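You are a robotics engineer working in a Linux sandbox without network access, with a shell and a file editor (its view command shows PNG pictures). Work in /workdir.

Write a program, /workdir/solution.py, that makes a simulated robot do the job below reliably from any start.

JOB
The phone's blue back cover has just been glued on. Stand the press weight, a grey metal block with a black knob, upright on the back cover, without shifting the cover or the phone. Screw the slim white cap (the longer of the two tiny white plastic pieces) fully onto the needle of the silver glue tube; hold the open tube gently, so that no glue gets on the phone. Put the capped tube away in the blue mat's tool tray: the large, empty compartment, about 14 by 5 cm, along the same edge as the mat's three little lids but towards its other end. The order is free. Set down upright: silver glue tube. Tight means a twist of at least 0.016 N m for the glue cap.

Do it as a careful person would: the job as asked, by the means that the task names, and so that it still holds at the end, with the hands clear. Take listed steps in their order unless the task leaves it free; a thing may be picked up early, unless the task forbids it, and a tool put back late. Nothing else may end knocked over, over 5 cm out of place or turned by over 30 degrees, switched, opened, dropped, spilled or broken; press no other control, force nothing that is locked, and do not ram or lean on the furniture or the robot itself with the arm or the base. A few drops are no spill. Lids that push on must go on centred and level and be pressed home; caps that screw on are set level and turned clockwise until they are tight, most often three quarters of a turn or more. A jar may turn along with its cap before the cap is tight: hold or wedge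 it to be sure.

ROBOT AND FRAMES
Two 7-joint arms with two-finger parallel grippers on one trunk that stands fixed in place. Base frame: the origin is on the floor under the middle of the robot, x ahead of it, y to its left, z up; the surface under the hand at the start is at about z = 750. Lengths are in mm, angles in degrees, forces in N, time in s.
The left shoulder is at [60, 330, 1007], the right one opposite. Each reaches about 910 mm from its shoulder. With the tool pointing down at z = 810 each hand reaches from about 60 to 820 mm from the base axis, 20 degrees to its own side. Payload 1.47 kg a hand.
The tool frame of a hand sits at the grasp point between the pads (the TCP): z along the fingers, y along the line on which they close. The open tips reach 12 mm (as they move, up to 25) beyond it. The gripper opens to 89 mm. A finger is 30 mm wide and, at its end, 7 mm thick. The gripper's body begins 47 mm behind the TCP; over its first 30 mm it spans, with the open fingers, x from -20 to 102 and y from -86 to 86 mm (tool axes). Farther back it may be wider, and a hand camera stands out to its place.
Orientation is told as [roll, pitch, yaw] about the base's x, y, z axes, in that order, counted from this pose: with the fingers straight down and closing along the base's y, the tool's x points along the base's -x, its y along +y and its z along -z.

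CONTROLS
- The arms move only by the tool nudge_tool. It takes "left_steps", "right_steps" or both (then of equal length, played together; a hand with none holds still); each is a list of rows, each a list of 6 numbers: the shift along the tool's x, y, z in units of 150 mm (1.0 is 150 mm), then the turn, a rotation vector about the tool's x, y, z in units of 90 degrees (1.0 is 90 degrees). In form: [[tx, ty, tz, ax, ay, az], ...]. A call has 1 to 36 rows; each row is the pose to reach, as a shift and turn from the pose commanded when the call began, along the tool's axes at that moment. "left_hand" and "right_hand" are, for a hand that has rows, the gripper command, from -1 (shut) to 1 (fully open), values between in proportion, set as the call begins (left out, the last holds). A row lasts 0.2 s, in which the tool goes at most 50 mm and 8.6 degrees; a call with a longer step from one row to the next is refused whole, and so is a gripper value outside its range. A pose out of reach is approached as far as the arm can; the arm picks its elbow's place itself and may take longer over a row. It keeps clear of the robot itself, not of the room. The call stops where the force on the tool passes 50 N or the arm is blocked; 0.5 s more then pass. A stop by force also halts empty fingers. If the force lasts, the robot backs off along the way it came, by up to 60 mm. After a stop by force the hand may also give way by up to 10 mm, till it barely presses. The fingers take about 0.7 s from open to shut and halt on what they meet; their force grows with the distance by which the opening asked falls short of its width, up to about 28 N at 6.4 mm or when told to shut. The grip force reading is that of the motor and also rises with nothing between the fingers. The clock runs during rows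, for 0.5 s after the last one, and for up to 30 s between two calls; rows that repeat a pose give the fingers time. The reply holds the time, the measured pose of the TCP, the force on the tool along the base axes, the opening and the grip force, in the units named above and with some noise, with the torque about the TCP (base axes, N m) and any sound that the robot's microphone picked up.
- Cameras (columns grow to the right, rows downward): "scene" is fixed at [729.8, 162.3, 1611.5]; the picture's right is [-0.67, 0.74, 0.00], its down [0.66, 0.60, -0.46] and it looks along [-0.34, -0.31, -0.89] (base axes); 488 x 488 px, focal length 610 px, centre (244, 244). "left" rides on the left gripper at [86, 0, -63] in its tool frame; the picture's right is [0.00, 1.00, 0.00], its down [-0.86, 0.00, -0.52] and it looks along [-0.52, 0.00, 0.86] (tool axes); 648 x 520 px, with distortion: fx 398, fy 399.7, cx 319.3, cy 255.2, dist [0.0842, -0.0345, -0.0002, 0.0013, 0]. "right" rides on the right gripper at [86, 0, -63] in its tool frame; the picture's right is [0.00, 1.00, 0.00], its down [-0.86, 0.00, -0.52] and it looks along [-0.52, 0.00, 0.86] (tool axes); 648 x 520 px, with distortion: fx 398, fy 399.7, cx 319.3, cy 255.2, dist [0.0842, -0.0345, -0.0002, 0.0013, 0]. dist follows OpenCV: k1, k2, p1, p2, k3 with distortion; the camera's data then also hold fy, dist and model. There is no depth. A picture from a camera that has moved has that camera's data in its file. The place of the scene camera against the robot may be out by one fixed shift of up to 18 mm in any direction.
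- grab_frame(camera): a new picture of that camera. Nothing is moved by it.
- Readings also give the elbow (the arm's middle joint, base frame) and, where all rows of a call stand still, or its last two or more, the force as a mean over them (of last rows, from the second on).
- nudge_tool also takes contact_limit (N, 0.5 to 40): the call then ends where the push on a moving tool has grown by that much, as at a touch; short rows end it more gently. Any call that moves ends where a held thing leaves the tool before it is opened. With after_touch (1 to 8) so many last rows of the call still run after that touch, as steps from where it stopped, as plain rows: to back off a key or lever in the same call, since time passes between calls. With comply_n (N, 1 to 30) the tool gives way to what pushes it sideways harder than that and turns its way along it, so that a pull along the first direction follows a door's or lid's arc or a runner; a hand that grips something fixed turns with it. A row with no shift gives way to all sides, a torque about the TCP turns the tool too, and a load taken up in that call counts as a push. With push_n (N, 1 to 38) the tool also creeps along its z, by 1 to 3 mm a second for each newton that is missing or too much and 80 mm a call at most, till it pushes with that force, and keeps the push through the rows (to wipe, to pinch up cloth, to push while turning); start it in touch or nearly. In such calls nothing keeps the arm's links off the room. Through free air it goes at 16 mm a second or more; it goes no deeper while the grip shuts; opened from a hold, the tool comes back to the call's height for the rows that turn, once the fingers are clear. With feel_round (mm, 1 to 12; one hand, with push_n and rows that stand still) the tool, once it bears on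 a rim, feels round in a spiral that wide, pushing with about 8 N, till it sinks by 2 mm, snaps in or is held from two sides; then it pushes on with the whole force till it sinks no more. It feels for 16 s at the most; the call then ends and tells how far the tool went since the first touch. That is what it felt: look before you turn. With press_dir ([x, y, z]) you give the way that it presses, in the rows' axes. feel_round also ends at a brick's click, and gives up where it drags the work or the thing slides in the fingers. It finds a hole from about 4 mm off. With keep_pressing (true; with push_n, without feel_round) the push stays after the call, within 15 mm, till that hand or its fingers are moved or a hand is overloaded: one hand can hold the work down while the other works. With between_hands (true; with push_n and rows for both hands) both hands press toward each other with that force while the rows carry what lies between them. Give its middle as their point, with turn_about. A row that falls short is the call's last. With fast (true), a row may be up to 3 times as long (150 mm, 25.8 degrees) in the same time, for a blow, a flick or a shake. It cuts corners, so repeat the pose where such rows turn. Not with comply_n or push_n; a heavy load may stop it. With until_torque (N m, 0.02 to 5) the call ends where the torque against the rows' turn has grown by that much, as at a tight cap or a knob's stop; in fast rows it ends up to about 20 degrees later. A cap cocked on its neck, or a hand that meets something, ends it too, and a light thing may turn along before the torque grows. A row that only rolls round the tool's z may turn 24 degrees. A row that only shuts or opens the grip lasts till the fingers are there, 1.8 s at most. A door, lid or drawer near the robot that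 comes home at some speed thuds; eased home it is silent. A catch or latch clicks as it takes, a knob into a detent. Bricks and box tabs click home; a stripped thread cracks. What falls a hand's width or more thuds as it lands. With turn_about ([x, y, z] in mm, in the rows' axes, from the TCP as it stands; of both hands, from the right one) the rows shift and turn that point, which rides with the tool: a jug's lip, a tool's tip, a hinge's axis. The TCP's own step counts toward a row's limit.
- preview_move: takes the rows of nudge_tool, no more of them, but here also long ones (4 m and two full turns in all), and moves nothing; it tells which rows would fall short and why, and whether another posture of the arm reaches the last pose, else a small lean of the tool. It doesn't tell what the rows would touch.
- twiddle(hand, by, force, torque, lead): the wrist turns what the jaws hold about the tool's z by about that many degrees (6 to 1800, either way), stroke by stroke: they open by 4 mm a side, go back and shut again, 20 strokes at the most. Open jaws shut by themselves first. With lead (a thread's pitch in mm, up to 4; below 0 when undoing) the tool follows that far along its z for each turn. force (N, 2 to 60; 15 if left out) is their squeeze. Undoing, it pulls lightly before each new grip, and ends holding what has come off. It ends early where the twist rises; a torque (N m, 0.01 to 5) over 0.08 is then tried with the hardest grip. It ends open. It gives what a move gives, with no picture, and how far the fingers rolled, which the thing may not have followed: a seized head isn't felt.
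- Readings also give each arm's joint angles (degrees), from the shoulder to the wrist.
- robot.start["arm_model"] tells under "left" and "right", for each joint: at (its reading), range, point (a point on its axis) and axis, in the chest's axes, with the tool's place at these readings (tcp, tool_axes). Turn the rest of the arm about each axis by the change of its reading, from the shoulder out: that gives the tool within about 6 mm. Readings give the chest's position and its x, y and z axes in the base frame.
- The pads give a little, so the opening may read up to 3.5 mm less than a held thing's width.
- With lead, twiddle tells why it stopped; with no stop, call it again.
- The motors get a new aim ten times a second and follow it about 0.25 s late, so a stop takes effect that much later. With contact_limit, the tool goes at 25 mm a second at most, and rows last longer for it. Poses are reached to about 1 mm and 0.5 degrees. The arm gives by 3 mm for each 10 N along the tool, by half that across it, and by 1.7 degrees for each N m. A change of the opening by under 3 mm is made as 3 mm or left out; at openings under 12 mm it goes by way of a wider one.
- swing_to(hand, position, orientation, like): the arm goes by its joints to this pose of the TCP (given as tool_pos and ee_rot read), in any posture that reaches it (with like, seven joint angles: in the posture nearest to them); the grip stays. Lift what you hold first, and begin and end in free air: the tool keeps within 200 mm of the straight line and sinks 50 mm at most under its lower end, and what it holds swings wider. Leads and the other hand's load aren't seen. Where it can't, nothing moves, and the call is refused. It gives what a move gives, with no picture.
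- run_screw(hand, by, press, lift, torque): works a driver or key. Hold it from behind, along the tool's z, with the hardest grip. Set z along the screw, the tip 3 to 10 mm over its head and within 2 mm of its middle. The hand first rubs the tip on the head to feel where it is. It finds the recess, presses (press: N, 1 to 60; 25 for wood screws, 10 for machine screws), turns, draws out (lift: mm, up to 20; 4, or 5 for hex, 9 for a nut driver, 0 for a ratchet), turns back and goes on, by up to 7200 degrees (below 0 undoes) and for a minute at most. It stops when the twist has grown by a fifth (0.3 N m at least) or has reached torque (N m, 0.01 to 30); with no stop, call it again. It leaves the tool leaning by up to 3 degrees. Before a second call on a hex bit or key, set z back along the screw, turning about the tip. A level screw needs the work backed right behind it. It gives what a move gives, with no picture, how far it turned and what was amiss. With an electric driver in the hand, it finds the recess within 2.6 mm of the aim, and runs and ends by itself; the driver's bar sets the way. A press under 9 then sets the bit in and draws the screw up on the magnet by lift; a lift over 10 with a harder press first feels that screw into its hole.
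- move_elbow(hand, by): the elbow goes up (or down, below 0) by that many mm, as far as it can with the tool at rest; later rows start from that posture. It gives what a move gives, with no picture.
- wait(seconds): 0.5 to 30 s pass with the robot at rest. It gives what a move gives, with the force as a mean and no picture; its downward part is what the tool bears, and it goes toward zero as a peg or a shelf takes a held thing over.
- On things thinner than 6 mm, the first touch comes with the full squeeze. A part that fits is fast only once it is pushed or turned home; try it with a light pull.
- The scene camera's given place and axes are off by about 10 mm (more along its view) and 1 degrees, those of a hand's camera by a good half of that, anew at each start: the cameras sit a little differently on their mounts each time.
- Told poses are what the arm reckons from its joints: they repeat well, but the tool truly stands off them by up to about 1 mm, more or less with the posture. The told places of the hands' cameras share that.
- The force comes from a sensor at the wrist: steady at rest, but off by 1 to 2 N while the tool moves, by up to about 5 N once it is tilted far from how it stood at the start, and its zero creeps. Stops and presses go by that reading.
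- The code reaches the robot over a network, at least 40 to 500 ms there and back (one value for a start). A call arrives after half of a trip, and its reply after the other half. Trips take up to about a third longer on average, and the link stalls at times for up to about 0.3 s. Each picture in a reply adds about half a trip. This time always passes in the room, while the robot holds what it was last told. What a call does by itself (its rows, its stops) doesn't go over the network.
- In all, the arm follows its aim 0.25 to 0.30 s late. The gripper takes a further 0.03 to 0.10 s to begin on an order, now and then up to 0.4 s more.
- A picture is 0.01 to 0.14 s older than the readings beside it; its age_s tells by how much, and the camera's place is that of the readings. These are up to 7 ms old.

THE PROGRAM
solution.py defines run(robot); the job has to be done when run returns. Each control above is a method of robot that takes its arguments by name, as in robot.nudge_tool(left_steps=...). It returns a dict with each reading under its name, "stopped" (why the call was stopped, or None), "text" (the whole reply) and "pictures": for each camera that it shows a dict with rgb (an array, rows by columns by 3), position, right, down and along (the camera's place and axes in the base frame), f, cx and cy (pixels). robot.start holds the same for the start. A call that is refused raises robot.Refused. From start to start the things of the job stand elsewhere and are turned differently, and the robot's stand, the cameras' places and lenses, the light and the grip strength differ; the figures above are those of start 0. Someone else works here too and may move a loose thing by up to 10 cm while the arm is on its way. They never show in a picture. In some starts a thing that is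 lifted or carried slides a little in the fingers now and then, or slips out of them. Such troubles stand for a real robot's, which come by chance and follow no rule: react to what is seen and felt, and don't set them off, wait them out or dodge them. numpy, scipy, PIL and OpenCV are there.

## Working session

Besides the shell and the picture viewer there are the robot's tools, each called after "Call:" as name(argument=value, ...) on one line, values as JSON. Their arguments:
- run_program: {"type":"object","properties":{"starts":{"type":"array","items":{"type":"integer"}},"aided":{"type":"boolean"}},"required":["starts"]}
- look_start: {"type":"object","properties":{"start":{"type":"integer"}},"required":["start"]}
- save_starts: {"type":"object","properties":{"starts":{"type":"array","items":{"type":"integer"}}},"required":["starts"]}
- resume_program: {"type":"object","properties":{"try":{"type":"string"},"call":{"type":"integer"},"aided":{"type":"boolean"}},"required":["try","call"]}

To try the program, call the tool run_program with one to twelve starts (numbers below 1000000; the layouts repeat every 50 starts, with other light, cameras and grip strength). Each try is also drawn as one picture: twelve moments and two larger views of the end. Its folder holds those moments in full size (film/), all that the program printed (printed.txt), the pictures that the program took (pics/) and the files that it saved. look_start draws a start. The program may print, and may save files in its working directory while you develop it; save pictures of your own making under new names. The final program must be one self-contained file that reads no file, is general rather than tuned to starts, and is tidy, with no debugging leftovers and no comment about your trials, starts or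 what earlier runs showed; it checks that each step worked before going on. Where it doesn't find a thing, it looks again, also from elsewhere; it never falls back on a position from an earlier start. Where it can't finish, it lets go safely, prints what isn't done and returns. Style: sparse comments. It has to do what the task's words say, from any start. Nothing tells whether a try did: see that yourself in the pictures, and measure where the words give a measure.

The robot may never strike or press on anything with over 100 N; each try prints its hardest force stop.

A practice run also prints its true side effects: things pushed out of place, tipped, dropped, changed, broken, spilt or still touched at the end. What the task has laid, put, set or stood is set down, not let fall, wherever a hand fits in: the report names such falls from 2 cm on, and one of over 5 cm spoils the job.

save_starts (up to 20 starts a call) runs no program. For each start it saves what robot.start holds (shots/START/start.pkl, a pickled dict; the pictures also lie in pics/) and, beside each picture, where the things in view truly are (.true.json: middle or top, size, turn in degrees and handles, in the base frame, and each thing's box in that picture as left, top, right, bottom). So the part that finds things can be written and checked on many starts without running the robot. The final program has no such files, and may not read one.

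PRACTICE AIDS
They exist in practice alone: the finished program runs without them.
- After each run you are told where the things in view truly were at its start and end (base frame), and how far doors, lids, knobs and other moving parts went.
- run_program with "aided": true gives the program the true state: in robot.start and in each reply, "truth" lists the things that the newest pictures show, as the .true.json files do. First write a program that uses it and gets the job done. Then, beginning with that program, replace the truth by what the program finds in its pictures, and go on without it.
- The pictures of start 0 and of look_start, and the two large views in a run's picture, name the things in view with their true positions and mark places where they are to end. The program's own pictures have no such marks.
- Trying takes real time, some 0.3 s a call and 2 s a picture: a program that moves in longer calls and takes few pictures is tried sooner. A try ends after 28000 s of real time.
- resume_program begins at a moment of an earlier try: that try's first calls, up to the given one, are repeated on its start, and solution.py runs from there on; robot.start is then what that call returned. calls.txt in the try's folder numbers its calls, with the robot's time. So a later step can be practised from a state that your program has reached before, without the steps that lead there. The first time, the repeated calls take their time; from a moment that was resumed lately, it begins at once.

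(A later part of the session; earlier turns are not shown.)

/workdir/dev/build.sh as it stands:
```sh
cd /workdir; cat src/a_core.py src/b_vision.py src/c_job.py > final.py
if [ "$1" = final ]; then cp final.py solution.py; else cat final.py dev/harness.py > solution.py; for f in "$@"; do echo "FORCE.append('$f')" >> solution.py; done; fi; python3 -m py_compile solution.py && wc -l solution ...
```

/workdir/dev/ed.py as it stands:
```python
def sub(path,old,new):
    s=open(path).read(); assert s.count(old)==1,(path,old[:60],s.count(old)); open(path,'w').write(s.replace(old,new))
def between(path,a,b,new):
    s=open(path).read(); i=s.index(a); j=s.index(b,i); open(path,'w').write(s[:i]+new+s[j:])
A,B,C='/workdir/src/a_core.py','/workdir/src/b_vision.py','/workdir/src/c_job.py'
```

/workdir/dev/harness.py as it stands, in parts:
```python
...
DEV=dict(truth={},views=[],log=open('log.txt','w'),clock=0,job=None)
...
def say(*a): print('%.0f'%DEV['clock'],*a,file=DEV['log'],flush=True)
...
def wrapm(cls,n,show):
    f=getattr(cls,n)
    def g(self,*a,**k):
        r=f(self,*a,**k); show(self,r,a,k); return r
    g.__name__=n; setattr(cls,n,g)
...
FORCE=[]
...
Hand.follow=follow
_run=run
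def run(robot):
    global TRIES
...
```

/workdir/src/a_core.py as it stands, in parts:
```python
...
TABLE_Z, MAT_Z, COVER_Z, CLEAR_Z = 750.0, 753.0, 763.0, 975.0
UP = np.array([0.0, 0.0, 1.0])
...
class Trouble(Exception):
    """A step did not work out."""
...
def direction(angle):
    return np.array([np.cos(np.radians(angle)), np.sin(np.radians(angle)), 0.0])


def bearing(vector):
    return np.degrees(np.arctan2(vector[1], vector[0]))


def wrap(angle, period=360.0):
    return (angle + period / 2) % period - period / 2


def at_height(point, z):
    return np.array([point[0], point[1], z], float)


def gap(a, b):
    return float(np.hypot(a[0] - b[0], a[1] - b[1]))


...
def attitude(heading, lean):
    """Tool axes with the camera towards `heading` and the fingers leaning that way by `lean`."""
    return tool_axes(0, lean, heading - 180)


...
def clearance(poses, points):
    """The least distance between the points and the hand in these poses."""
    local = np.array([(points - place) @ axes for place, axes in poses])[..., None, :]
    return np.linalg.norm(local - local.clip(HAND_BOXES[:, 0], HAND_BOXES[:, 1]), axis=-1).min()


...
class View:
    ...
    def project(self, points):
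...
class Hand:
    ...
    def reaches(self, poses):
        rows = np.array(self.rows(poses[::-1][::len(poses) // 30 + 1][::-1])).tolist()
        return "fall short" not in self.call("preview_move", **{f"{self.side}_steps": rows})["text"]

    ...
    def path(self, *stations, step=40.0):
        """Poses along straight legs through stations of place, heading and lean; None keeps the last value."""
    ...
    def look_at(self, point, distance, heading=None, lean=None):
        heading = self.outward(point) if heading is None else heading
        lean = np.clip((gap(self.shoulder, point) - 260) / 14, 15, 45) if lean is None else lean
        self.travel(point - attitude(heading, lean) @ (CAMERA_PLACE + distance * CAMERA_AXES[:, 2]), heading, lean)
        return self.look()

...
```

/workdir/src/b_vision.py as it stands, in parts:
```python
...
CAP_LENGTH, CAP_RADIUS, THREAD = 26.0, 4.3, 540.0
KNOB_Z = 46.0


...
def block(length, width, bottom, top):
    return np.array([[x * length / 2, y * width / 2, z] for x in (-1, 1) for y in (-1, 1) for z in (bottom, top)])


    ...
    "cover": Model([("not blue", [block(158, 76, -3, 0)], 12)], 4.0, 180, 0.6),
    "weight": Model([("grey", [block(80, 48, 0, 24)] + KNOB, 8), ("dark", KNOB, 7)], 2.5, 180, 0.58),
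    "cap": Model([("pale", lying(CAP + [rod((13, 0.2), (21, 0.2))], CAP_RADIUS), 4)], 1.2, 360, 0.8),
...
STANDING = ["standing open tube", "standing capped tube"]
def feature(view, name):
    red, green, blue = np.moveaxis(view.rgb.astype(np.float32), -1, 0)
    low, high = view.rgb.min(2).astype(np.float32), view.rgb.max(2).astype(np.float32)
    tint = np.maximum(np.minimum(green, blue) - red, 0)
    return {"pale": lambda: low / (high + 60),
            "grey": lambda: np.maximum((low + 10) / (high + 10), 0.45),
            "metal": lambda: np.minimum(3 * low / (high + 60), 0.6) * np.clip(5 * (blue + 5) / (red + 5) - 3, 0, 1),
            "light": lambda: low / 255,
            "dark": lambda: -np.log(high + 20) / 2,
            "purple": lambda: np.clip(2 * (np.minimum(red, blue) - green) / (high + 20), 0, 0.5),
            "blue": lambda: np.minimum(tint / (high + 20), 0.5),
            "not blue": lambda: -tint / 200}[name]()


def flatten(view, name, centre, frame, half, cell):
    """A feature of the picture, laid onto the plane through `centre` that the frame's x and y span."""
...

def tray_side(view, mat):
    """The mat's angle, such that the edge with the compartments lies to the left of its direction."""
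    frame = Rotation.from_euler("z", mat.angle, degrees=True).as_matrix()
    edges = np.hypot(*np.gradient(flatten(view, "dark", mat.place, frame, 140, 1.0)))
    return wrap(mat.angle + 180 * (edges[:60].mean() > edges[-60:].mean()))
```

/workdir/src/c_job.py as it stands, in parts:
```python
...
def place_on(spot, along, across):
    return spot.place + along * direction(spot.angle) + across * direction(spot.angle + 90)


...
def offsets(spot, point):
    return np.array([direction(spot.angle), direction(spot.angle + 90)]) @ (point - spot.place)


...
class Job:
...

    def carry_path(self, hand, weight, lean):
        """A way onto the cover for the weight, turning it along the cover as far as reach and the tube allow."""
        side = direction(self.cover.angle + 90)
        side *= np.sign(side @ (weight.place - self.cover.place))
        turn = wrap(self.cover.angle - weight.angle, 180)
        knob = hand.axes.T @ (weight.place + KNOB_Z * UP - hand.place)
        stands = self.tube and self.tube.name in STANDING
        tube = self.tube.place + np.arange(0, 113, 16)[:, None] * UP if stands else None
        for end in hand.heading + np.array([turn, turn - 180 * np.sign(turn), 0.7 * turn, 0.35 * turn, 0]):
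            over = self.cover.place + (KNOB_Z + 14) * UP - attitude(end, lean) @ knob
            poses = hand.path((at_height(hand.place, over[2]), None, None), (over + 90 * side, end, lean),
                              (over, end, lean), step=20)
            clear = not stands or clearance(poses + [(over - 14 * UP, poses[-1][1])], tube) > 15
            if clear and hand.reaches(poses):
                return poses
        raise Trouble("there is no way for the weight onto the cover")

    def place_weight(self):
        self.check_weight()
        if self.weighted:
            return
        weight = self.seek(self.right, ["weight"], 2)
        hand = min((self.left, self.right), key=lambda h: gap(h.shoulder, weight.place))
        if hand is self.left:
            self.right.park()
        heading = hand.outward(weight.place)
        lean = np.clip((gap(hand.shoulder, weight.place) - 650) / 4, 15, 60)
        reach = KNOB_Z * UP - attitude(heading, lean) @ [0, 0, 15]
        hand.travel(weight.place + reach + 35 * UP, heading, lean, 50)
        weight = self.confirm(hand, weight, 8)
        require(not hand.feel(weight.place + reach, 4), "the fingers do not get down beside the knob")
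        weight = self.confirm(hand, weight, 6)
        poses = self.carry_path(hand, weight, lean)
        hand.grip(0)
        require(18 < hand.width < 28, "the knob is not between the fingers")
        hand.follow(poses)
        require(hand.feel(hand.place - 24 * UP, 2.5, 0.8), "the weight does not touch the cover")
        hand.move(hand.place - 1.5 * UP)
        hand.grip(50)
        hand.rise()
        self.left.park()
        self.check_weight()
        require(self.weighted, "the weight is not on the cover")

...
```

View /workdir/pics/m.png

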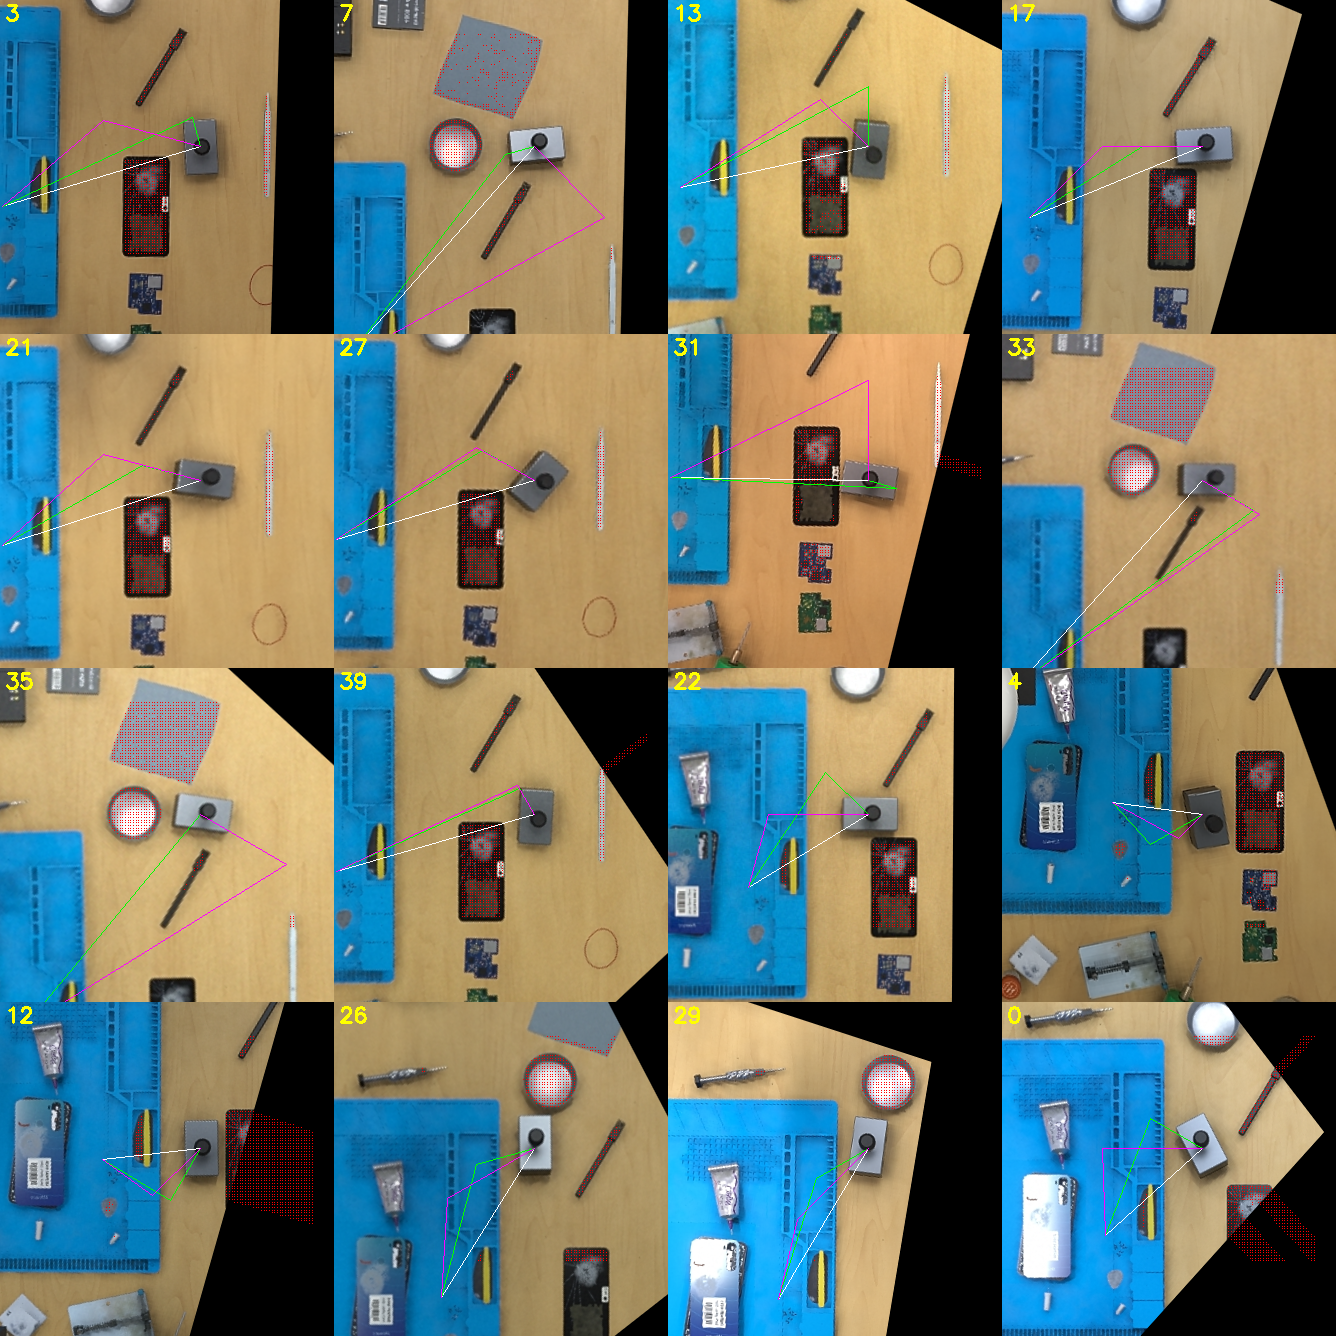

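```bash
cd /workdir && python3 - <<'E'
import sys; sys.path.insert(0,'dev')
from ed import *
sub(B,'''KNOB_Z = 46.0
''','''WEIGHT_SIZE, KNOB_Z = np.array([80.0, 48.0]), 46.0
''')
sub(B,'block(80, 48, 0, 24)','block(*WEIGHT_SIZE, 0, 24)')
sub(B,'''            "blue": lambda''','''            "colour": lambda: abs(red - blue) / (high + 40),
            "blue": lambda''')
sub(B,'''def tray_side(view, mat):''','''def loose_things(view, centre, half=50, cell=5.0):
    """Points round `centre` where neither the bare table nor the bare mat shows."""
    rows, columns = np.nonzero(flatten(view, "colour", centre, np.eye(3), half, cell) < 0.15)
    return centre + cell * np.c_[columns - half, rows - half, 0 * rows]


def tray_side(view, mat):''')
sub(C,'''    return np.array([direction(spot.angle), direction(spot.angle + 90)]) @ (point - spot.place)
''','''    return (point - spot.place) @ np.array([direction(spot.angle), direction(spot.angle + 90)]).T
''')
between(C,'    def carry_path(','    def place_weight(','''    def clear_bend(self, weight, goal):
        """Where the weight's way to a goal should bend, so that it is carried over as few loose things as can be."""
        def risk(*leg):
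            under = abs(things - offsets(weight, np.linspace(*leg, 25))[:, None]) < WEIGHT_SIZE / 2 + 4
            return gap(*leg) * (0.15 + under.all(2).any(1).mean())

        try:
            view = self.right.look_at(weight.place, 430, bearing(weight.place - goal))
        except Trouble:
            return weight.place
        things = offsets(weight, loose_things(view, weight.place))
        things = things[(abs(things) > WEIGHT_SIZE / 2 + 16).any(1)]
        bends = [weight.place + length * direction(angle) for length in (50, 100, 150) for angle in range(0, 360, 15)]
        bends = [weight.place] + [bend for bend in bends if not self.tube or gap(bend, self.tube.place) > 130]
        return min(bends, key=lambda bend: risk(weight.place, bend) + risk(bend, goal))

    def carry_path(self, hand, weight, bend, beside):
        """A way onto the cover for the weight, turning it along the cover as far as reach and the tube allow."""
        def station(point, heading):
            return at_height(point, COVER_Z + 14 + KNOB_Z) - attitude(heading, hand.lean) @ knob, heading, None

        knob = hand.axes.T @ (weight.place + KNOB_Z * UP - hand.place)
        turn = wrap(self.cover.angle - weight.angle, 180)
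        ends = hand.heading + np.array([turn, turn - 180 * np.sign(turn), 0.7 * turn, 0.35 * turn, 0])
        stands = self.tube and self.tube.name in STANDING
        tube = self.tube.place + np.arange(0, 113, 16)[:, None] * UP if stands else None
        for way in ((weight.place, bend, beside), (weight.place,)):
            for end in ends:
                poses = hand.path(*(station(point, hand.heading) for point in way),
                                  station(beside, end), station(self.cover.place, end), step=20)
                clear = not stands or clearance(poses + [(poses[-1][0] - 14 * UP, poses[-1][1])], tube) > 15
                if clear and hand.reaches(poses):
                    return poses
        raise Trouble("there is no way for the weight onto the cover")

''')
sub(C,'''        hand = min((self.left, self.right), key=lambda h: gap(h.shoulder, weight.place))
''','''        beside = place_on(self.cover, 0, 90 * np.sign(offsets(self.cover, weight.place)[1]))
        bend = self.clear_bend(weight, beside)
        hand = min((self.left, self.right), key=lambda h: gap(h.shoulder, weight.place))
''')
sub(C,'self.carry_path(hand, weight, lean)','self.carry_path(hand, weight, bend, beside)')
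s=open('dev/harness.py').read()
s=s.replace("_run=run\n",'''_bend=Job.clear_bend
def clear_bend(self,w,goal):
    n=len(DEV['views']); c=_bend(self,w,goal); say('  BEND',(c-w.place).round(),len(DEV['views'])-n)
    if len(DEV['views'])>n:
        v=DEV['views'][-1]; im=v.rgb.copy(); px=lambda p:tuple(int(x) for x in v.project(at_height(p,750)))
        for p in loose_things(v,w.place): cv2.circle(im,px(p),0,(255,0,0),1)
        cv2.polylines(im,[np.array([px(w.place),px(c),px(goal)])],False,(255,0,255),2); cv2.imwrite('way%d.png'%n,im[...,::-1])
    return c
Job.clear_bend=clear_bend
wrapm(Job,'carry_path',lambda j,r,a,k: say('  CARRY',len(r),'bend miss %.0f'%min(gap(p,a[2]) for p,_ in r),'turn %.0f'%wrap(bearing(r[-1][1][:,1])-bearing(r[0][1][:,1]))))
_wanted=Job.wanted
Job.wanted=lambda self: [s for s in _wanted(self) if 'short' not in FORCE or s.__name__ in('survey','place_weight') or (s.__name__ in('find_tube','stand_tube') and not self.weighted)]
_run=run
''')
open('dev/harness.py','w').write(s)
E
awk '{ if (length($0)>120) print FILENAME": "FNR": "length($0) }' src/*.py; bash dev/build.sh short
```

```text
1019 solution.py
```

Call:
run_program(starts=[135,157,163,181,150,154], aided=true)

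```text
start 135: the program ran to its end; ended at 217 s after 135 calls; force stops 0; side effects: glue tube broken; picture: runs/066_start135/film.png
truly, at the start (base frame, mm): press weight middle [885.0, -232.0, 776.0], turned -171.0 degrees; phone back cover middle [534.0, 75.0, 762.0], turned -90.0 degrees; glue tube middle [551.0, -62.0, 766.0], turned 171.0 degrees; mat tool tray top [672.0, -87.0, 753.0], turned -90.0 degrees; screwdriver swivel cap middle [505.0, -236.0, 759.0], turned to 0.0 degrees (shut 0.0, open 360.0); precision screwdriver middle [570.0, -247.0, 757.0], turned 81.0 degrees; sensor ribbon middle [512.0, 32.0, 762.0]; glue cap middle [533.0, 189.0, 757.0], turned -175.0 degrees; opened phone middle [534.0, 75.0, 757.0], turned -83.0 degrees; silicone repair mat middle [560.0, 19.0, 754.0], turned -90.0 degrees; paste jar lid middle [473.0, 350.0, 769.0], turned -90.0 degrees; stained wipe middle [508.0, 321.0, 754.0], its own corners [[513.0, 289.0, 750.0], [507.0, 282.0, 751.0], [500.0, 289.0, 752.0], [500.0, 298.0, 753.0]], 31% lying open; solder paste jar middle [473.0, 350.0, 760.0], turned -90.0 degrees; metal opening pick middle [635.0, 155.0, 755.0], turned -90.0 degrees; dispensing tip middle [643.0, 201.0, 756.0], turned -144.0 degrees; holder thumb screw middle [596.0, 332.0, 772.0], turned to 0.0 degrees (shut 0.0, open 360.0)
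truly, at the end (base frame, mm): press weight middle [535.0, 75.0, 788.0], turned -86.0 degrees; phone back cover middle [533.0, 75.0, 762.0], turned -90.0 degrees; glue tube middle [516.0, -126.0, 806.0], turned -180.0 degrees; mat tool tray top [672.0, -87.0, 753.0], turned -90.0 degrees; paste jar lid middle [473.0, 350.0, 769.0], turned -90.0 degrees; solder paste jar middle [473.0, 350.0, 760.0], turned -90.0 degrees; stained wipe middle [508.0, 321.0, 754.0], its own corners [[513.0, 289.0, 750.0], [507.0, 282.0, 751.0], [500.0, 289.0, 752.0], [500.0, 298.0, 753.0]], 31% lying open; screwdriver swivel cap middle [505.0, -236.0, 759.0], turned to 0.0 degrees (shut 0.0, open 360.0); charger switch middle [556.0, -499.0, 769.0], slid to 0.0 (shut 0.0, open 10.0); battery charger middle [583.0, -447.0, 758.0], turned -90.0 degrees; precision screwdriver middle [570.0, -247.0, 757.0], turned 81.0 degrees; glue cap middle [533.0, 189.0, 757.0], turned -175.0 degrees; sprung holder jaw middle [642.0, 322.0, 762.0], slid to -0.0 (shut 0.0, open 24.0); circuit board holder middle [639.0, 325.0, 760.0], turned -102.0 degrees; glue stripper motor middle [701.0, 416.0, 774.0], turned 22.0 degrees; holder side jaw middle [693.0, 325.0, 762.0], slid to 0.0 (shut 0.0, open 16.0)
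truly, parts that move: screwdriver swivel cap turns from 0 (shut) to 360 (open) degrees: 0 at the start, 0 to 0 on the way, 0 at the end; holder thumb screw turns from 0 (shut) to 360 (open) degrees: 0 at the start, 0 to 0 on the way, 0 at the end; holder backstop slides from 0 (shut) to 20 (open) mm: 0 at the start, 0 to 0 on the way, 0 at the end; sprung holder jaw slides from 0 (shut) to 24 (open) mm: -0 at the start, -0 to -0 on the way, -0 at the end; charger switch slides from 0 (shut) to 10 (open) mm: 0 at the start, 0 to 0 on the way, 0 at the end; right mat lid turns from 0 (shut) to 150 (open) degrees: -0 at the start, -0 to -0 on the way, -0 at the end; middle mat lid turns from 0 (shut) to 150 (open) degrees: -0 at the start, -0 to -0 on the way, -0 at the end; left mat lid turns from 0 (shut) to 150 (open) degrees: -0 at the start, -0 to -0 on the way, -0 at the end
stand_tube: the right hand lost what it held
place_weight: a pose is out of the right arm's reach
place_weight: a pose is out of the right arm's reach
Not done: the cap is not tight on the tube.
Not done: the tube is not standing in the tray.

start 157: the program ran to its end; ended at 140 s after 75 calls; force stops 0; side effects: none; picture: runs/066_start157/film.png
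truly, at the start (base frame, mm): press weight middle [855.0, -333.0, 776.0], turned -5.0 degrees; phone back cover middle [484.0, -25.0, 762.0], turned -90.0 degrees; glue tube middle [501.0, -162.0, 766.0], turned 171.0 degrees; mat tool tray top [622.0, -187.0, 753.0], turned -90.0 degrees; glue cap middle [483.0, 89.0, 757.0], turned -175.0 degrees; holder thumb screw middle [546.0, 232.0, 772.0], turned to 0.0 degrees (shut 0.0, open 360.0); precision screwdriver middle [520.0, -347.0, 757.0], turned 81.0 degrees; screwdriver swivel cap middle [455.0, -336.0, 759.0], turned to 0.0 degrees (shut 0.0, open 360.0); dispensing tip middle [593.0, 101.0, 756.0], turned -144.0 degrees; stained wipe middle [458.0, 221.0, 754.0], its own corners [[463.0, 189.0, 750.0], [457.0, 182.0, 751.0], [450.0, 189.0, 752.0], [450.0, 198.0, 753.0]], 31% lying open; metal opening pick middle [585.0, 55.0, 755.0], turned -90.0 degrees; holder backstop middle [546.0, 232.0, 760.0], slid to 0.0 (shut 0.0, open 20.0); paste jar lid middle [423.0, 250.0, 769.0], turned -90.0 degrees; sprung holder jaw middle [592.0, 222.0, 762.0], slid to -0.0 (shut 0.0, open 24.0); left mat lid middle [635.0, 108.0, 759.0], turned to -0.0 degrees (shut 0.0, open 150.0); opened phone middle [484.0, -25.0, 757.0], turned -83.0 degrees
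truly, at the end (base frame, mm): press weight middle [485.0, -26.0, 788.0], turned -80.0 degrees; phone back cover middle [484.0, -25.0, 762.0], turned -90.0 degrees; glue tube middle [490.0, -229.0, 806.0], turned -180.0 degrees; mat tool tray top [622.0, -187.0, 753.0], turned -90.0 degrees; screwdriver swivel cap middle [455.0, -336.0, 759.0], turned to 0.0 degrees (shut 0.0, open 360.0); temperature dial middle [427.0, 534.0, 801.0], turned to 0.0 degrees (shut 0.0, open 240.0); paste jar lid middle [423.0, 250.0, 769.0], turned -90.0 degrees; precision screwdriver middle [520.0, -347.0, 757.0], turned 81.0 degrees; stained wipe middle [458.0, 221.0, 754.0], its own corners [[463.0, 189.0, 750.0], [457.0, 182.0, 751.0], [450.0, 189.0, 752.0], [450.0, 198.0, 753.0]], 31% lying open; battery charger middle [533.0, -547.0, 758.0], turned -90.0 degrees; charger switch middle [506.0, -599.0, 769.0], slid to 0.0 (shut 0.0, open 10.0); heating plate middle [520.0, 600.0, 775.0], turned -90.0 degrees; glue stripper motor middle [651.0, 316.0, 774.0], turned 22.0 degrees; circuit board holder middle [589.0, 225.0, 760.0], turned -102.0 degrees; stripper rod middle [678.0, 249.0, 773.0], turned to 0.0 degrees (shut 0.0, open 360.0); glue cap middle [483.0, 89.0, 757.0], turned -175.0 degrees
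truly, parts that move: holder thumb screw turns from 0 (shut) to 360 (open) degrees: 0 at the start, 0 to 0 on the way, 0 at the end; screwdriver swivel cap turns from 0 (shut) to 360 (open) degrees: 0 at the start, 0 to 0 on the way, 0 at the end; holder backstop slides from 0 (shut) to 20 (open) mm: 0 at the start, 0 to 0 on the way, 0 at the end; sprung holder jaw slides from 0 (shut) to 24 (open) mm: -0 at the start, -0 to -0 on the way, -0 at the end; left mat lid turns from 0 (shut) to 150 (open) degrees: -0 at the start, -0 to -0 on the way, -0 at the end; temperature dial turns from 0 (shut) to 240 (open) degrees: 0 at the start, 0 to 0 on the way, 0 at the end; stripper switch slides from 0 (shut) to 8 (open) mm: 0 at the start, 0 to 0 on the way, 0 at the end; charger switch slides from 0 (shut) to 10 (open) mm: 0 at the start, 0 to 0 on the way, 0 at the end
Not done: the cap is not tight on the tube.
Not done: the tube is not standing in the tray.

start 163: the program ran to its end; ended at 144 s after 87 calls; force stops 0; side effects: none; picture: runs/066_start163/film.png
truly, at the start (base frame, mm): press weight middle [754.0, -25.0, 776.0], turned 96.0 degrees; phone back cover middle [384.0, 25.0, 762.0], turned -90.0 degrees; glue tube middle [401.0, -112.0, 766.0], turned 171.0 degrees; mat tool tray top [522.0, -137.0, 753.0], turned -90.0 degrees; glue cap middle [383.0, 139.0, 757.0], turned -175.0 degrees; dispensing tip middle [493.0, 151.0, 756.0], turned -144.0 degrees; holder thumb screw middle [446.0, 282.0, 772.0], turned to 0.0 degrees (shut 0.0, open 360.0); metal opening pick middle [485.0, 105.0, 755.0], turned -90.0 degrees; left mat lid middle [535.0, 158.0, 759.0], turned to -0.0 degrees (shut 0.0, open 150.0); holder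 backstop middle [446.0, 282.0, 760.0], slid to 0.0 (shut 0.0, open 20.0); sprung holder jaw middle [492.0, 272.0, 762.0], slid to -0.0 (shut 0.0, open 24.0); middle mat lid middle [535.0, 116.0, 759.0], turned to -0.0 degrees (shut 0.0, open 150.0); circuit board holder middle [489.0, 275.0, 760.0], turned -102.0 degrees; stained wipe middle [358.0, 271.0, 754.0], its own corners [[363.0, 239.0, 750.0], [357.0, 232.0, 751.0], [350.0, 239.0, 752.0], [350.0, 248.0, 753.0]], 31% lying open; right mat lid middle [535.0, 74.0, 759.0], turned to -0.0 degrees (shut 0.0, open 150.0); precision screwdriver middle [420.0, -297.0, 757.0], turned 81.0 degrees
truly, at the end (base frame, mm): press weight middle [385.0, 27.0, 788.0], turned 93.0 degrees; phone back cover middle [384.0, 25.0, 762.0], turned -90.0 degrees; glue tube middle [445.0, -176.0, 806.0], turned -180.0 degrees; mat tool tray top [522.0, -137.0, 753.0], turned -90.0 degrees; paste jar lid middle [323.0, 300.0, 769.0], turned -90.0 degrees; precision screwdriver middle [420.0, -297.0, 757.0], turned 81.0 degrees; screwdriver swivel cap middle [355.0, -286.0, 759.0], turned to 0.0 degrees (shut 0.0, open 360.0); solder paste jar middle [323.0, 300.0, 760.0], turned -90.0 degrees; battery charger middle [433.0, -497.0, 758.0], turned -90.0 degrees; stained wipe middle [358.0, 271.0, 754.0], its own corners [[363.0, 239.0, 750.0], [357.0, 232.0, 751.0], [350.0, 239.0, 752.0], [350.0, 248.0, 753.0]], 31% lying open; glue stripper motor middle [551.0, 366.0, 774.0], turned 22.0 degrees; sprung holder jaw middle [492.0, 272.0, 762.0], slid to -0.0 (shut 0.0, open 24.0); circuit board holder middle [489.0, 275.0, 760.0], turned -102.0 degrees; charger switch middle [406.0, -549.0, 769.0], slid to 0.0 (shut 0.0, open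 10.0); stripper rod middle [578.0, 299.0, 773.0], turned to 0.0 degrees (shut 0.0, open 360.0); spare battery middle [550.0, -495.0, 752.0], turned -87.0 degrees
truly, parts that move: holder thumb screw turns from 0 (shut) to 360 (open) degrees: 0 at the start, 0 to 0 on the way, 0 at the end; left mat lid turns from 0 (shut) to 150 (open) degrees: -0 at the start, -0 to -0 on the way, -0 at the end; holder backstop slides from 0 (shut) to 20 (open) mm: 0 at the start, 0 to 0 on the way, 0 at the end; sprung holder jaw slides from 0 (shut) to 24 (open) mm: -0 at the start, -0 to -0 on the way, -0 at the end; middle mat lid turns from 0 (shut) to 150 (open) degrees: -0 at the start, -0 to -0 on the way, -0 at the end; right mat lid turns from 0 (shut) to 150 (open) degrees: -0 at the start, -0 to -0 on the way, -0 at the end; stripper switch slides from 0 (shut) to 8 (open) mm: 0 at the start, 0 to 0 on the way, 0 at the end; screwdriver swivel cap turns from 0 (shut) to 360 (open) degrees: 0 at the start, 0 to 0 on the way, 0 at the end
stand_tube: the lying open tube is not where it was looked for
Not done: the cap is not tight on the tube.
Not done: the tube is not standing in the tray.

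start 181: the program ran to its end; ended at 150 s after 80 calls; force stops 0; side effects: none; picture: runs/066_start181/film.png
truly, at the start (base frame, mm): press weight middle [869.0, 41.0, 776.0], turned 7.0 degrees; phone back cover middle [484.0, 25.0, 762.0], turned -90.0 degrees; glue tube middle [501.0, -112.0, 766.0], turned 171.0 degrees; mat tool tray top [622.0, -137.0, 753.0], turned -90.0 degrees; screwdriver swivel cap middle [455.0, -286.0, 759.0], turned to 0.0 degrees (shut 0.0, open 360.0); paste jar lid middle [423.0, 300.0, 769.0], turned -90.0 degrees; glue cap middle [483.0, 139.0, 757.0], turned -175.0 degrees; precision screwdriver middle [520.0, -297.0, 757.0], turned 81.0 degrees; stained wipe middle [458.0, 271.0, 754.0], its own corners [[463.0, 239.0, 750.0], [457.0, 232.0, 751.0], [450.0, 239.0, 752.0], [450.0, 248.0, 753.0]], 31% lying open; solder paste jar middle [423.0, 300.0, 760.0], turned -90.0 degrees; holder thumb screw middle [546.0, 282.0, 772.0], turned to 0.0 degrees (shut 0.0, open 360.0); holder backstop middle [546.0, 282.0, 760.0], slid to 0.0 (shut 0.0, open 20.0); sensor ribbon middle [462.0, -18.0, 762.0]; dispensing tip middle [593.0, 151.0, 756.0], turned -144.0 degrees; opened phone middle [484.0, 25.0, 757.0], turned -83.0 degrees; sprung holder jaw middle [592.0, 272.0, 762.0], slid to -0.0 (shut 0.0, open 24.0)
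truly, at the end (base frame, mm): press weight middle [485.0, 29.0, 788.0], turned 96.0 degrees; phone back cover middle [484.0, 25.0, 762.0], turned -90.0 degrees; glue tube middle [490.0, -178.0, 806.0], turned 180.0 degrees; mat tool tray top [622.0, -137.0, 753.0], turned -90.0 degrees; paste jar lid middle [423.0, 300.0, 769.0], turned -90.0 degrees; screwdriver swivel cap middle [455.0, -286.0, 759.0], turned to 0.0 degrees (shut 0.0, open 360.0); stained wipe middle [458.0, 271.0, 754.0], its own corners [[463.0, 239.0, 750.0], [457.0, 232.0, 751.0], [450.0, 239.0, 752.0], [450.0, 248.0, 753.0]], 31% lying open; precision screwdriver middle [520.0, -297.0, 757.0], turned 81.0 degrees; battery charger middle [533.0, -497.0, 758.0], turned -90.0 degrees; charger switch middle [506.0, -549.0, 769.0], slid to 0.0 (shut 0.0, open 10.0); circuit board holder middle [589.0, 275.0, 760.0], turned -102.0 degrees; glue stripper motor middle [651.0, 366.0, 774.0], turned 22.0 degrees; blue wire middle [361.0, 559.0, 706.0]; glue cap middle [483.0, 139.0, 757.0], turned -175.0 degrees; orange wire middle [348.0, 551.0, 695.0]; stripper rod middle [678.0, 299.0, 773.0], turned to 0.0 degrees (shut 0.0, open 360.0)
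truly, parts that move: screwdriver swivel cap turns from 0 (shut) to 360 (open) degrees: 0 at the start, 0 to 0 on the way, 0 at the end; holder thumb screw turns from 0 (shut) to 360 (open) degrees: 0 at the start, 0 to 0 on the way, 0 at the end; holder backstop slides from 0 (shut) to 20 (open) mm: 0 at the start, 0 to 0 on the way, 0 at the end; sprung holder jaw slides from 0 (shut) to 24 (open) mm: -0 at the start, -0 to -0 on the way, -0 at the end; stripper switch slides from 0 (shut) to 8 (open) mm: 0 at the start, 0 to 0 on the way, 0 at the end; right mat lid turns from 0 (shut) to 150 (open) degrees: -0 at the start, -0 to -0 on the way, -0 at the end; middle mat lid turns from 0 (shut) to 150 (open) degrees: -0 at the start, -0 to -0 on the way, -0 at the end; left mat lid turns from 0 (shut) to 150 (open) degrees: -0 at the start, -0 to -0 on the way, -0 at the end
Not done: the cap is not tight on the tube.
Not done: the tube is not standing in the tray.

start 150: the program ran to its end; ended at 135 s after 74 calls; force stops 0; side effects: none; picture: runs/066_start150/film.png
truly, at the start (base frame, mm): press weight middle [718.0, -95.0, 776.0], turned 63.0 degrees; phone back cover middle [484.0, 25.0, 762.0], turned -90.0 degrees; glue tube middle [501.0, -112.0, 766.0], turned 171.0 degrees; mat tool tray top [622.0, -137.0, 753.0], turned -90.0 degrees; screwdriver swivel cap middle [455.0, -286.0, 759.0], turned to 0.0 degrees (shut 0.0, open 360.0); precision screwdriver middle [520.0, -297.0, 757.0], turned 81.0 degrees; sensor ribbon middle [462.0, -18.0, 762.0]; silicone repair mat middle [510.0, -31.0, 754.0], turned -90.0 degrees; glue cap middle [483.0, 139.0, 757.0], turned -175.0 degrees; paste jar lid middle [423.0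, 300.0, 769.0], turned -90.0 degrees; stained wipe middle [458.0, 271.0, 754.0], its own corners [[463.0, 239.0, 750.0], [457.0, 232.0, 751.0], [450.0, 239.0, 752.0], [450.0, 248.0, 753.0]], 31% lying open; solder paste jar middle [423.0, 300.0, 760.0], turned -90.0 degrees; opened phone middle [484.0, 25.0, 757.0], turned -83.0 degrees; holder thumb screw middle [546.0, 282.0, 772.0], turned to 0.0 degrees (shut 0.0, open 360.0); holder backstop middle [546.0, 282.0, 760.0], slid to 0.0 (shut 0.0, open 20.0); dispensing tip middle [593.0, 151.0, 756.0], turned -144.0 degrees
truly, at the end (base frame, mm): press weight middle [483.0, 26.0, 788.0], turned 97.0 degrees; phone back cover middle [484.0, 25.0, 762.0], turned -90.0 degrees; glue tube middle [489.0, -177.0, 806.0], turned -180.0 degrees; mat tool tray top [622.0, -137.0, 753.0], turned -90.0 degrees; paste jar lid middle [423.0, 300.0, 769.0], turned -90.0 degrees; screwdriver swivel cap middle [455.0, -286.0, 759.0], turned to 0.0 degrees (shut 0.0, open 360.0); stained wipe middle [458.0, 271.0, 754.0], its own corners [[463.0, 239.0, 750.0], [457.0, 232.0, 751.0], [450.0, 239.0, 752.0], [450.0, 248.0, 753.0]], 31% lying open; precision screwdriver middle [520.0, -297.0, 757.0], turned 81.0 degrees; battery charger middle [533.0, -497.0, 758.0], turned -90.0 degrees; charger switch middle [506.0, -549.0, 769.0], slid to 0.0 (shut 0.0, open 10.0); sprung holder jaw middle [592.0, 272.0, 762.0], slid to -0.0 (shut 0.0, open 24.0); circuit board holder middle [589.0, 275.0, 760.0], turned -102.0 degrees; glue stripper motor middle [651.0, 366.0, 774.0], turned 22.0 degrees; glue cap middle [483.0, 139.0, 757.0], turned -175.0 degrees; holder side jaw middle [643.0, 275.0, 762.0], slid to 0.0 (shut 0.0, open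 16.0); stripper rod middle [678.0, 299.0, 773.0], turned to 0.0 degrees (shut 0.0, open 360.0)
truly, parts that move: screwdriver swivel cap turns from 0 (shut) to 360 (open) degrees: 0 at the start, 0 to 0 on the way, 0 at the end; holder thumb screw turns from 0 (shut) to 360 (open) degrees: 0 at the start, 0 to 0 on the way, 0 at the end; holder backstop slides from 0 (shut) to 20 (open) mm: 0 at the start, 0 to 0 on the way, 0 at the end; stripper switch slides from 0 (shut) to 8 (open) mm: 0 at the start, 0 to 0 on the way, 0 at the end; sprung holder jaw slides from 0 (shut) to 24 (open) mm: -0 at the start, -0 to -0 on the way, -0 at the end; right mat lid turns from 0 (shut) to 150 (open) degrees: -0 at the start, -0 to -0 on the way, -0 at the end; middle mat lid turns from 0 (shut) to 150 (open) degrees: -0 at the start, -0 to -0 on the way, -0 at the end; left mat lid turns from 0 (shut) to 150 (open) degrees: -0 at the start, -0 to -0 on the way, -0 at the end
Not done: the cap is not tight on the tube.
Not done: the tube is not standing in the tray.

start 154: the program ran to its end; ended at 130 s after 77 calls; force stops 0; side effects: none; picture: runs/066_start154/film.png
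truly, at the start (base frame, mm): press weight middle [757.0, 54.0, 776.0], turned 80.0 degrees; phone back cover middle [534.0, 25.0, 762.0], turned -90.0 degrees; glue tube middle [551.0, -112.0, 766.0], turned 171.0 degrees; mat tool tray top [672.0, -137.0, 753.0], turned -90.0 degrees; paste jar lid middle [473.0, 300.0, 769.0], turned -90.0 degrees; stained wipe middle [508.0, 271.0, 754.0], its own corners [[513.0, 239.0, 750.0], [507.0, 232.0, 751.0], [500.0, 239.0, 752.0], [500.0, 248.0, 753.0]], 31% lying open; solder paste jar middle [473.0, 300.0, 760.0], turned -90.0 degrees; glue cap middle [533.0, 139.0, 757.0], turned -175.0 degrees; holder thumb screw middle [596.0, 282.0, 772.0], turned to 0.0 degrees (shut 0.0, open 360.0); holder backstop middle [596.0, 282.0, 760.0], slid to 0.0 (shut 0.0, open 20.0); sprung holder jaw middle [642.0, 272.0, 762.0], slid to -0.0 (shut 0.0, open 24.0); circuit board holder middle [639.0, 275.0, 760.0], turned -102.0 degrees; dispensing tip middle [643.0, 151.0, 756.0], turned -144.0 degrees; metal opening pick middle [635.0, 105.0, 755.0], turned -90.0 degrees; opened phone middle [534.0, 25.0, 757.0], turned -83.0 degrees; left mat lid middle [685.0, 158.0, 759.0], turned to -0.0 degrees (shut 0.0, open 150.0)
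truly, at the end (base frame, mm): press weight middle [534.0, 25.0, 788.0], turned 96.0 degrees; phone back cover middle [534.0, 25.0, 762.0], turned -90.0 degrees; glue tube middle [519.0, -177.0, 806.0], turned -180.0 degrees; mat tool tray top [672.0, -137.0, 753.0], turned -90.0 degrees; paste jar lid middle [473.0, 300.0, 769.0], turned -90.0 degrees; solder paste jar middle [473.0, 300.0, 760.0], turned -90.0 degrees; screwdriver swivel cap middle [505.0, -286.0, 759.0], turned to 0.0 degrees (shut 0.0, open 360.0); stained wipe middle [508.0, 271.0, 754.0], its own corners [[513.0, 239.0, 750.0], [507.0, 232.0, 751.0], [500.0, 239.0, 752.0], [500.0, 248.0, 753.0]], 31% lying open; precision screwdriver middle [570.0, -297.0, 757.0], turned 81.0 degrees; battery charger middle [583.0, -497.0, 758.0], turned -90.0 degrees; charger switch middle [556.0, -549.0, 769.0], slid to 0.0 (shut 0.0, open 10.0); stripper switch middle [688.0, 399.0, 801.0], slid to 0.0 (shut 0.0, open 8.0); sprung holder jaw middle [642.0, 272.0, 762.0], slid to -0.0 (shut 0.0, open 24.0); circuit board holder middle [639.0, 275.0, 760.0], turned -102.0 degrees; glue cap middle [533.0, 139.0, 757.0], turned -175.0 degrees; glue stripper motor middle [701.0, 366.0, 774.0], turned 22.0 degrees
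truly, parts that move: holder thumb screw turns from 0 (shut) to 360 (open) degrees: 0 at the start, 0 to 0 on the way, 0 at the end; holder backstop slides from 0 (shut) to 20 (open) mm: 0 at the start, 0 to 0 on the way, 0 at the end; sprung holder jaw slides from 0 (shut) to 24 (open) mm: -0 at the start, -0 to -0 on the way, -0 at the end; left mat lid turns from 0 (shut) to 150 (open) degrees: -0 at the start, -0 to -0 on the way, -0 at the end; screwdriver swivel cap turns from 0 (shut) to 360 (open) degrees: 0 at the start, 0 to 0 on the way, 0 at the end; stripper switch slides from 0 (shut) to 8 (open) mm: 0 at the start, 0 to 0 on the way, 0 at the end; right mat lid turns from 0 (shut) to 150 (open) degrees: -0 at the start, -0 to -0 on the way, -0 at the end; middle mat lid turns from 0 (shut) to 150 (open) degrees: -0 at the start, -0 to -0 on the way, -0 at the end
Not done: the cap is not tight on the tube.
Not done: the tube is not standing in the tray.
```

```bash
cd /workdir && grep -v "fit v" runs/066_start135/log.txt | cut -c1-190 | sed -n 8,70p; grep -h "BEND\|CARRY" runs/066_start1[5-8]*/log.txt; python3 - <<'E'
import glob,cv2,numpy as np
ims=[cv2.resize(cv2.imread(sorted(glob.glob(d+'/way*.png'))[0]),(486,390)) for d in sorted(glob.glob('/workdir/runs/066_*'))]
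cv2.imwrite('/workdir/pics/m.png',np.vstack([np.hstack(ims[:3]),np.hstack(ims[3:])]))
E
```

```text
23   mount [-3.4  5.3 -3.5]
28   travel r [ 501.   18. 1084.] h-0 l31 [ 32.  -1.  14. 108. -27.  53.  58.]
28 STEP find_tube
31   travel r [ 566.  -70. 1086.] h27 l21 [ 22.   2.   5. 102.  -0.  55.   0.]
36   travel r [541. -66. 939.] h29 l21 [ 23.   4.   6. 125.  -1.  30.   1.]
36 STEP stand_tube
43   travel r [554. -43. 820.] h81 l-12 [ 34.  35.  -2.  92.  -9.  61. -42.]
43   PINCH (20, 0, -12)
46   feel False r [554.1 -41.9 781.4] h81 l-12 w46.4 g0.1 F[-0.1  0.  -0.1] j6 57
47   grip 29.7 r [554.2 -41.9 781.5] h81 l-12 w31.6 g5.5 F[ 0.   0.2 -0.4] j6 57
50   TROUBLE the right hand lost what it held
51   grip 47.2 r [517.2 -51.9 788.1] h90 l-11 w47.2 g0.1 F[ 0.1  0.1 -0.2] j6 51
53 STEP find_tube
56   travel r [ 568.  -70. 1086.] h27 l21 [ 30.   2.  -3. 103.   0.  55.   0.]
61   travel r [515. -73. 940.] h29 l19 [ 30.   0.  -1. 128.  -0.  33.   0.]
61 STEP stand_tube
68   travel r [515. -52. 820.] h94 l-12 [ 37.  27.  -2. 106. -11.  54. -52.]
68   PINCH (20, 0, -12)
71   feel False r [516.5 -52.7 782. ] h94 l-12 w45.9 g0.1 F[0.1 0.  0. ] j6 50
72   grip 29.7 r [516.3 -52.4 782. ] h94 l-12 w31.6 g8.4 F[0.  0.2 0.2] j6 50
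74   grip 40.0 r [516.3 -52.4 782. ] h94 l-12 w40.0 g0.1 F[-0.1  0.   0.1] j6 50
75   TROUBLE the right hand lost what it held
75   grip 31.0 r [516.3 -52.4 781.9] h94 l-12 w30.8 g0.1 F[ 0.  -0.1  0.1] j6 50
77   grip 38.5 r [516.3 -52.3 782. ] h94 l-12 w38.9 g0.0 F[-0.1  0.1  0. ] j6 50
78   TROUBLE the right hand lost what it held
78   grip 29.5 r [516.3 -52.4 781.9] h94 l-12 w30.0 g1.6 F[ 0.  -0.2 -0.1] j6 50
80   grip 37.5 r [516.3 -52.3 781.9] h94 l-12 w38.1 g0.1 F[0.  0.1 0.1] j6 50
81   grip 28.5 r [516.3 -52.4 781.9] h94 l-12 w29.7 g5.4 F[ 0.1 -0.1  0.1] j6 50
87   tilt [ -0.2 180.3] [517, -127, 811] y-180 t1
92   feel True r [ 517.3 -142.7  824.9] h90 l79 w29.7 g5.0 F[1.2 0.  0.6] j6 72
94   grip 55.0 r [ 517.3 -142.7  824.9] h90 l79 w55.1 g0.1 F[ 1.1 -0.1  0.2] j6 72
100   travel r [ 533. -221.  839.] h100 l75 [ -30.   41.   19.  107.   54.   82. -144.]
100 STEP place_weight
108   travel r [515.  62. 967.] h41 l26 [  7.  11.  35. 116. -12.  29.   8.]
111   travel r [ 723.  -69. 1077.] h22 l38 [ 49.  24. -33.  88.  22.  34. -14.]
115   travel r [ 813. -239.  922.] h7 l41 [-18.  42.  29.  86. -46.  18.  30.]
118    REFUSED swing_to it found no way there; nothing moved
118   TROUBLE swing_to was refused: it found no way there; nothing moved
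121    REFUSED swing_to it found no way there; nothing moved
121   TROUBLE swing_to was refused: it found no way there; nothing moved
121   BEND [0. 0. 0.] 0
126   travel r [ 874. -232.  842.] h7 l45 [ -8.  61.  20.  67. -49.  12.  32.]
128   feel False r [ 873.8 -233.   806.9] h7 l45 w50.0 g0.2 F[ 0.2  0.6 -0.1] j6 9
128   CARRY 64 bend miss 10 turn 87
130   grip 0.0 r [ 873.8 -233.2  807.1] h7 l45 w22.4 g28.1 F[ 0.4 -0.4 -0.1] j6 9
144    !! right hand out of reach, approached as far as the arm can: row 6 (row 6: the arm is stretched; short by 1.0 mm and 5.0 degrees)
144   TROUBLE a pose is out of the right arm's reach
149   feel True r [621.4  75.9 811.7] h79 l45 w21.9 g27.6 F[ 0.6 -0.2 -6.6] j6 -54
151   grip 39.9 r [621.6  75.2 810.2] h79 l45 w40.0 g0.1 F[0.4 0.  0. ] j6 -54
153    !! right hand out of reach, approached as far as the arm can: row 5 (row 5: the arm is stretched; short by 19.0 mm and 0.0 degrees)
154   TROUBLE a pose is out of the right arm's reach
154 STEP place_weight
156    !! right hand out of reach, approached as far as the arm can: row 5 (row 5: the arm is stretched; short by 15.0 mm and 0.0 degrees)
158   TROUBLE a pose is out of the right arm's reach
159   grip 58.0 r [617.4  74.2 930.5] h78 l45 w58.1 g0.0 F[ 0.4 -0.1  0.3] j6 -66
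161    !! right hand out of reach, approached as far as the arm can: row 6 (row 6: the arm is stretched; short by 8.0 mm and 0.0 degrees)
162   TROUBLE a pose is out of the right arm's reach
162 STEP place_weight
166   travel r [516.  62. 967.] h41 l26 [  4.  12.  38. 115. -13.  31.   9.]
170   travel r [ 724.  -69. 1077.] h21 l38 [ 49.  24. -33.  88.  22.  35. -13.]
170   TROUBLE the weight is not where it was looked for
172   travel r [ 702.  132. 1064.] h36 l45 [ 58.  40. -33.  70.  35.  32. -19.]
176   travel r [586.  64. 935.] h37 l31 [  4.  25.  35. 108. -32.  23.  22.]
96   BEND [-145.   39.    0.] 1
103   CARRY 40 bend miss 1 turn 33
86   BEND [-25.  43.   0.] 1
98   CARRY 29 bend miss 5 turn 16
94   BEND [-48.  13.   0.] 1
102   CARRY 63 bend miss 3 turn -79
111   BEND [-145.   39.    0.] 1
117   CARRY 35 bend miss 3 turn -3
96   BEND [-130.   75.    0.] 1
109   CARRY 57 bend miss 2 turn 89Traceback (most recent call last):
  File "<stdin>", line 2, in <module>
IndexError: list index out of range
```

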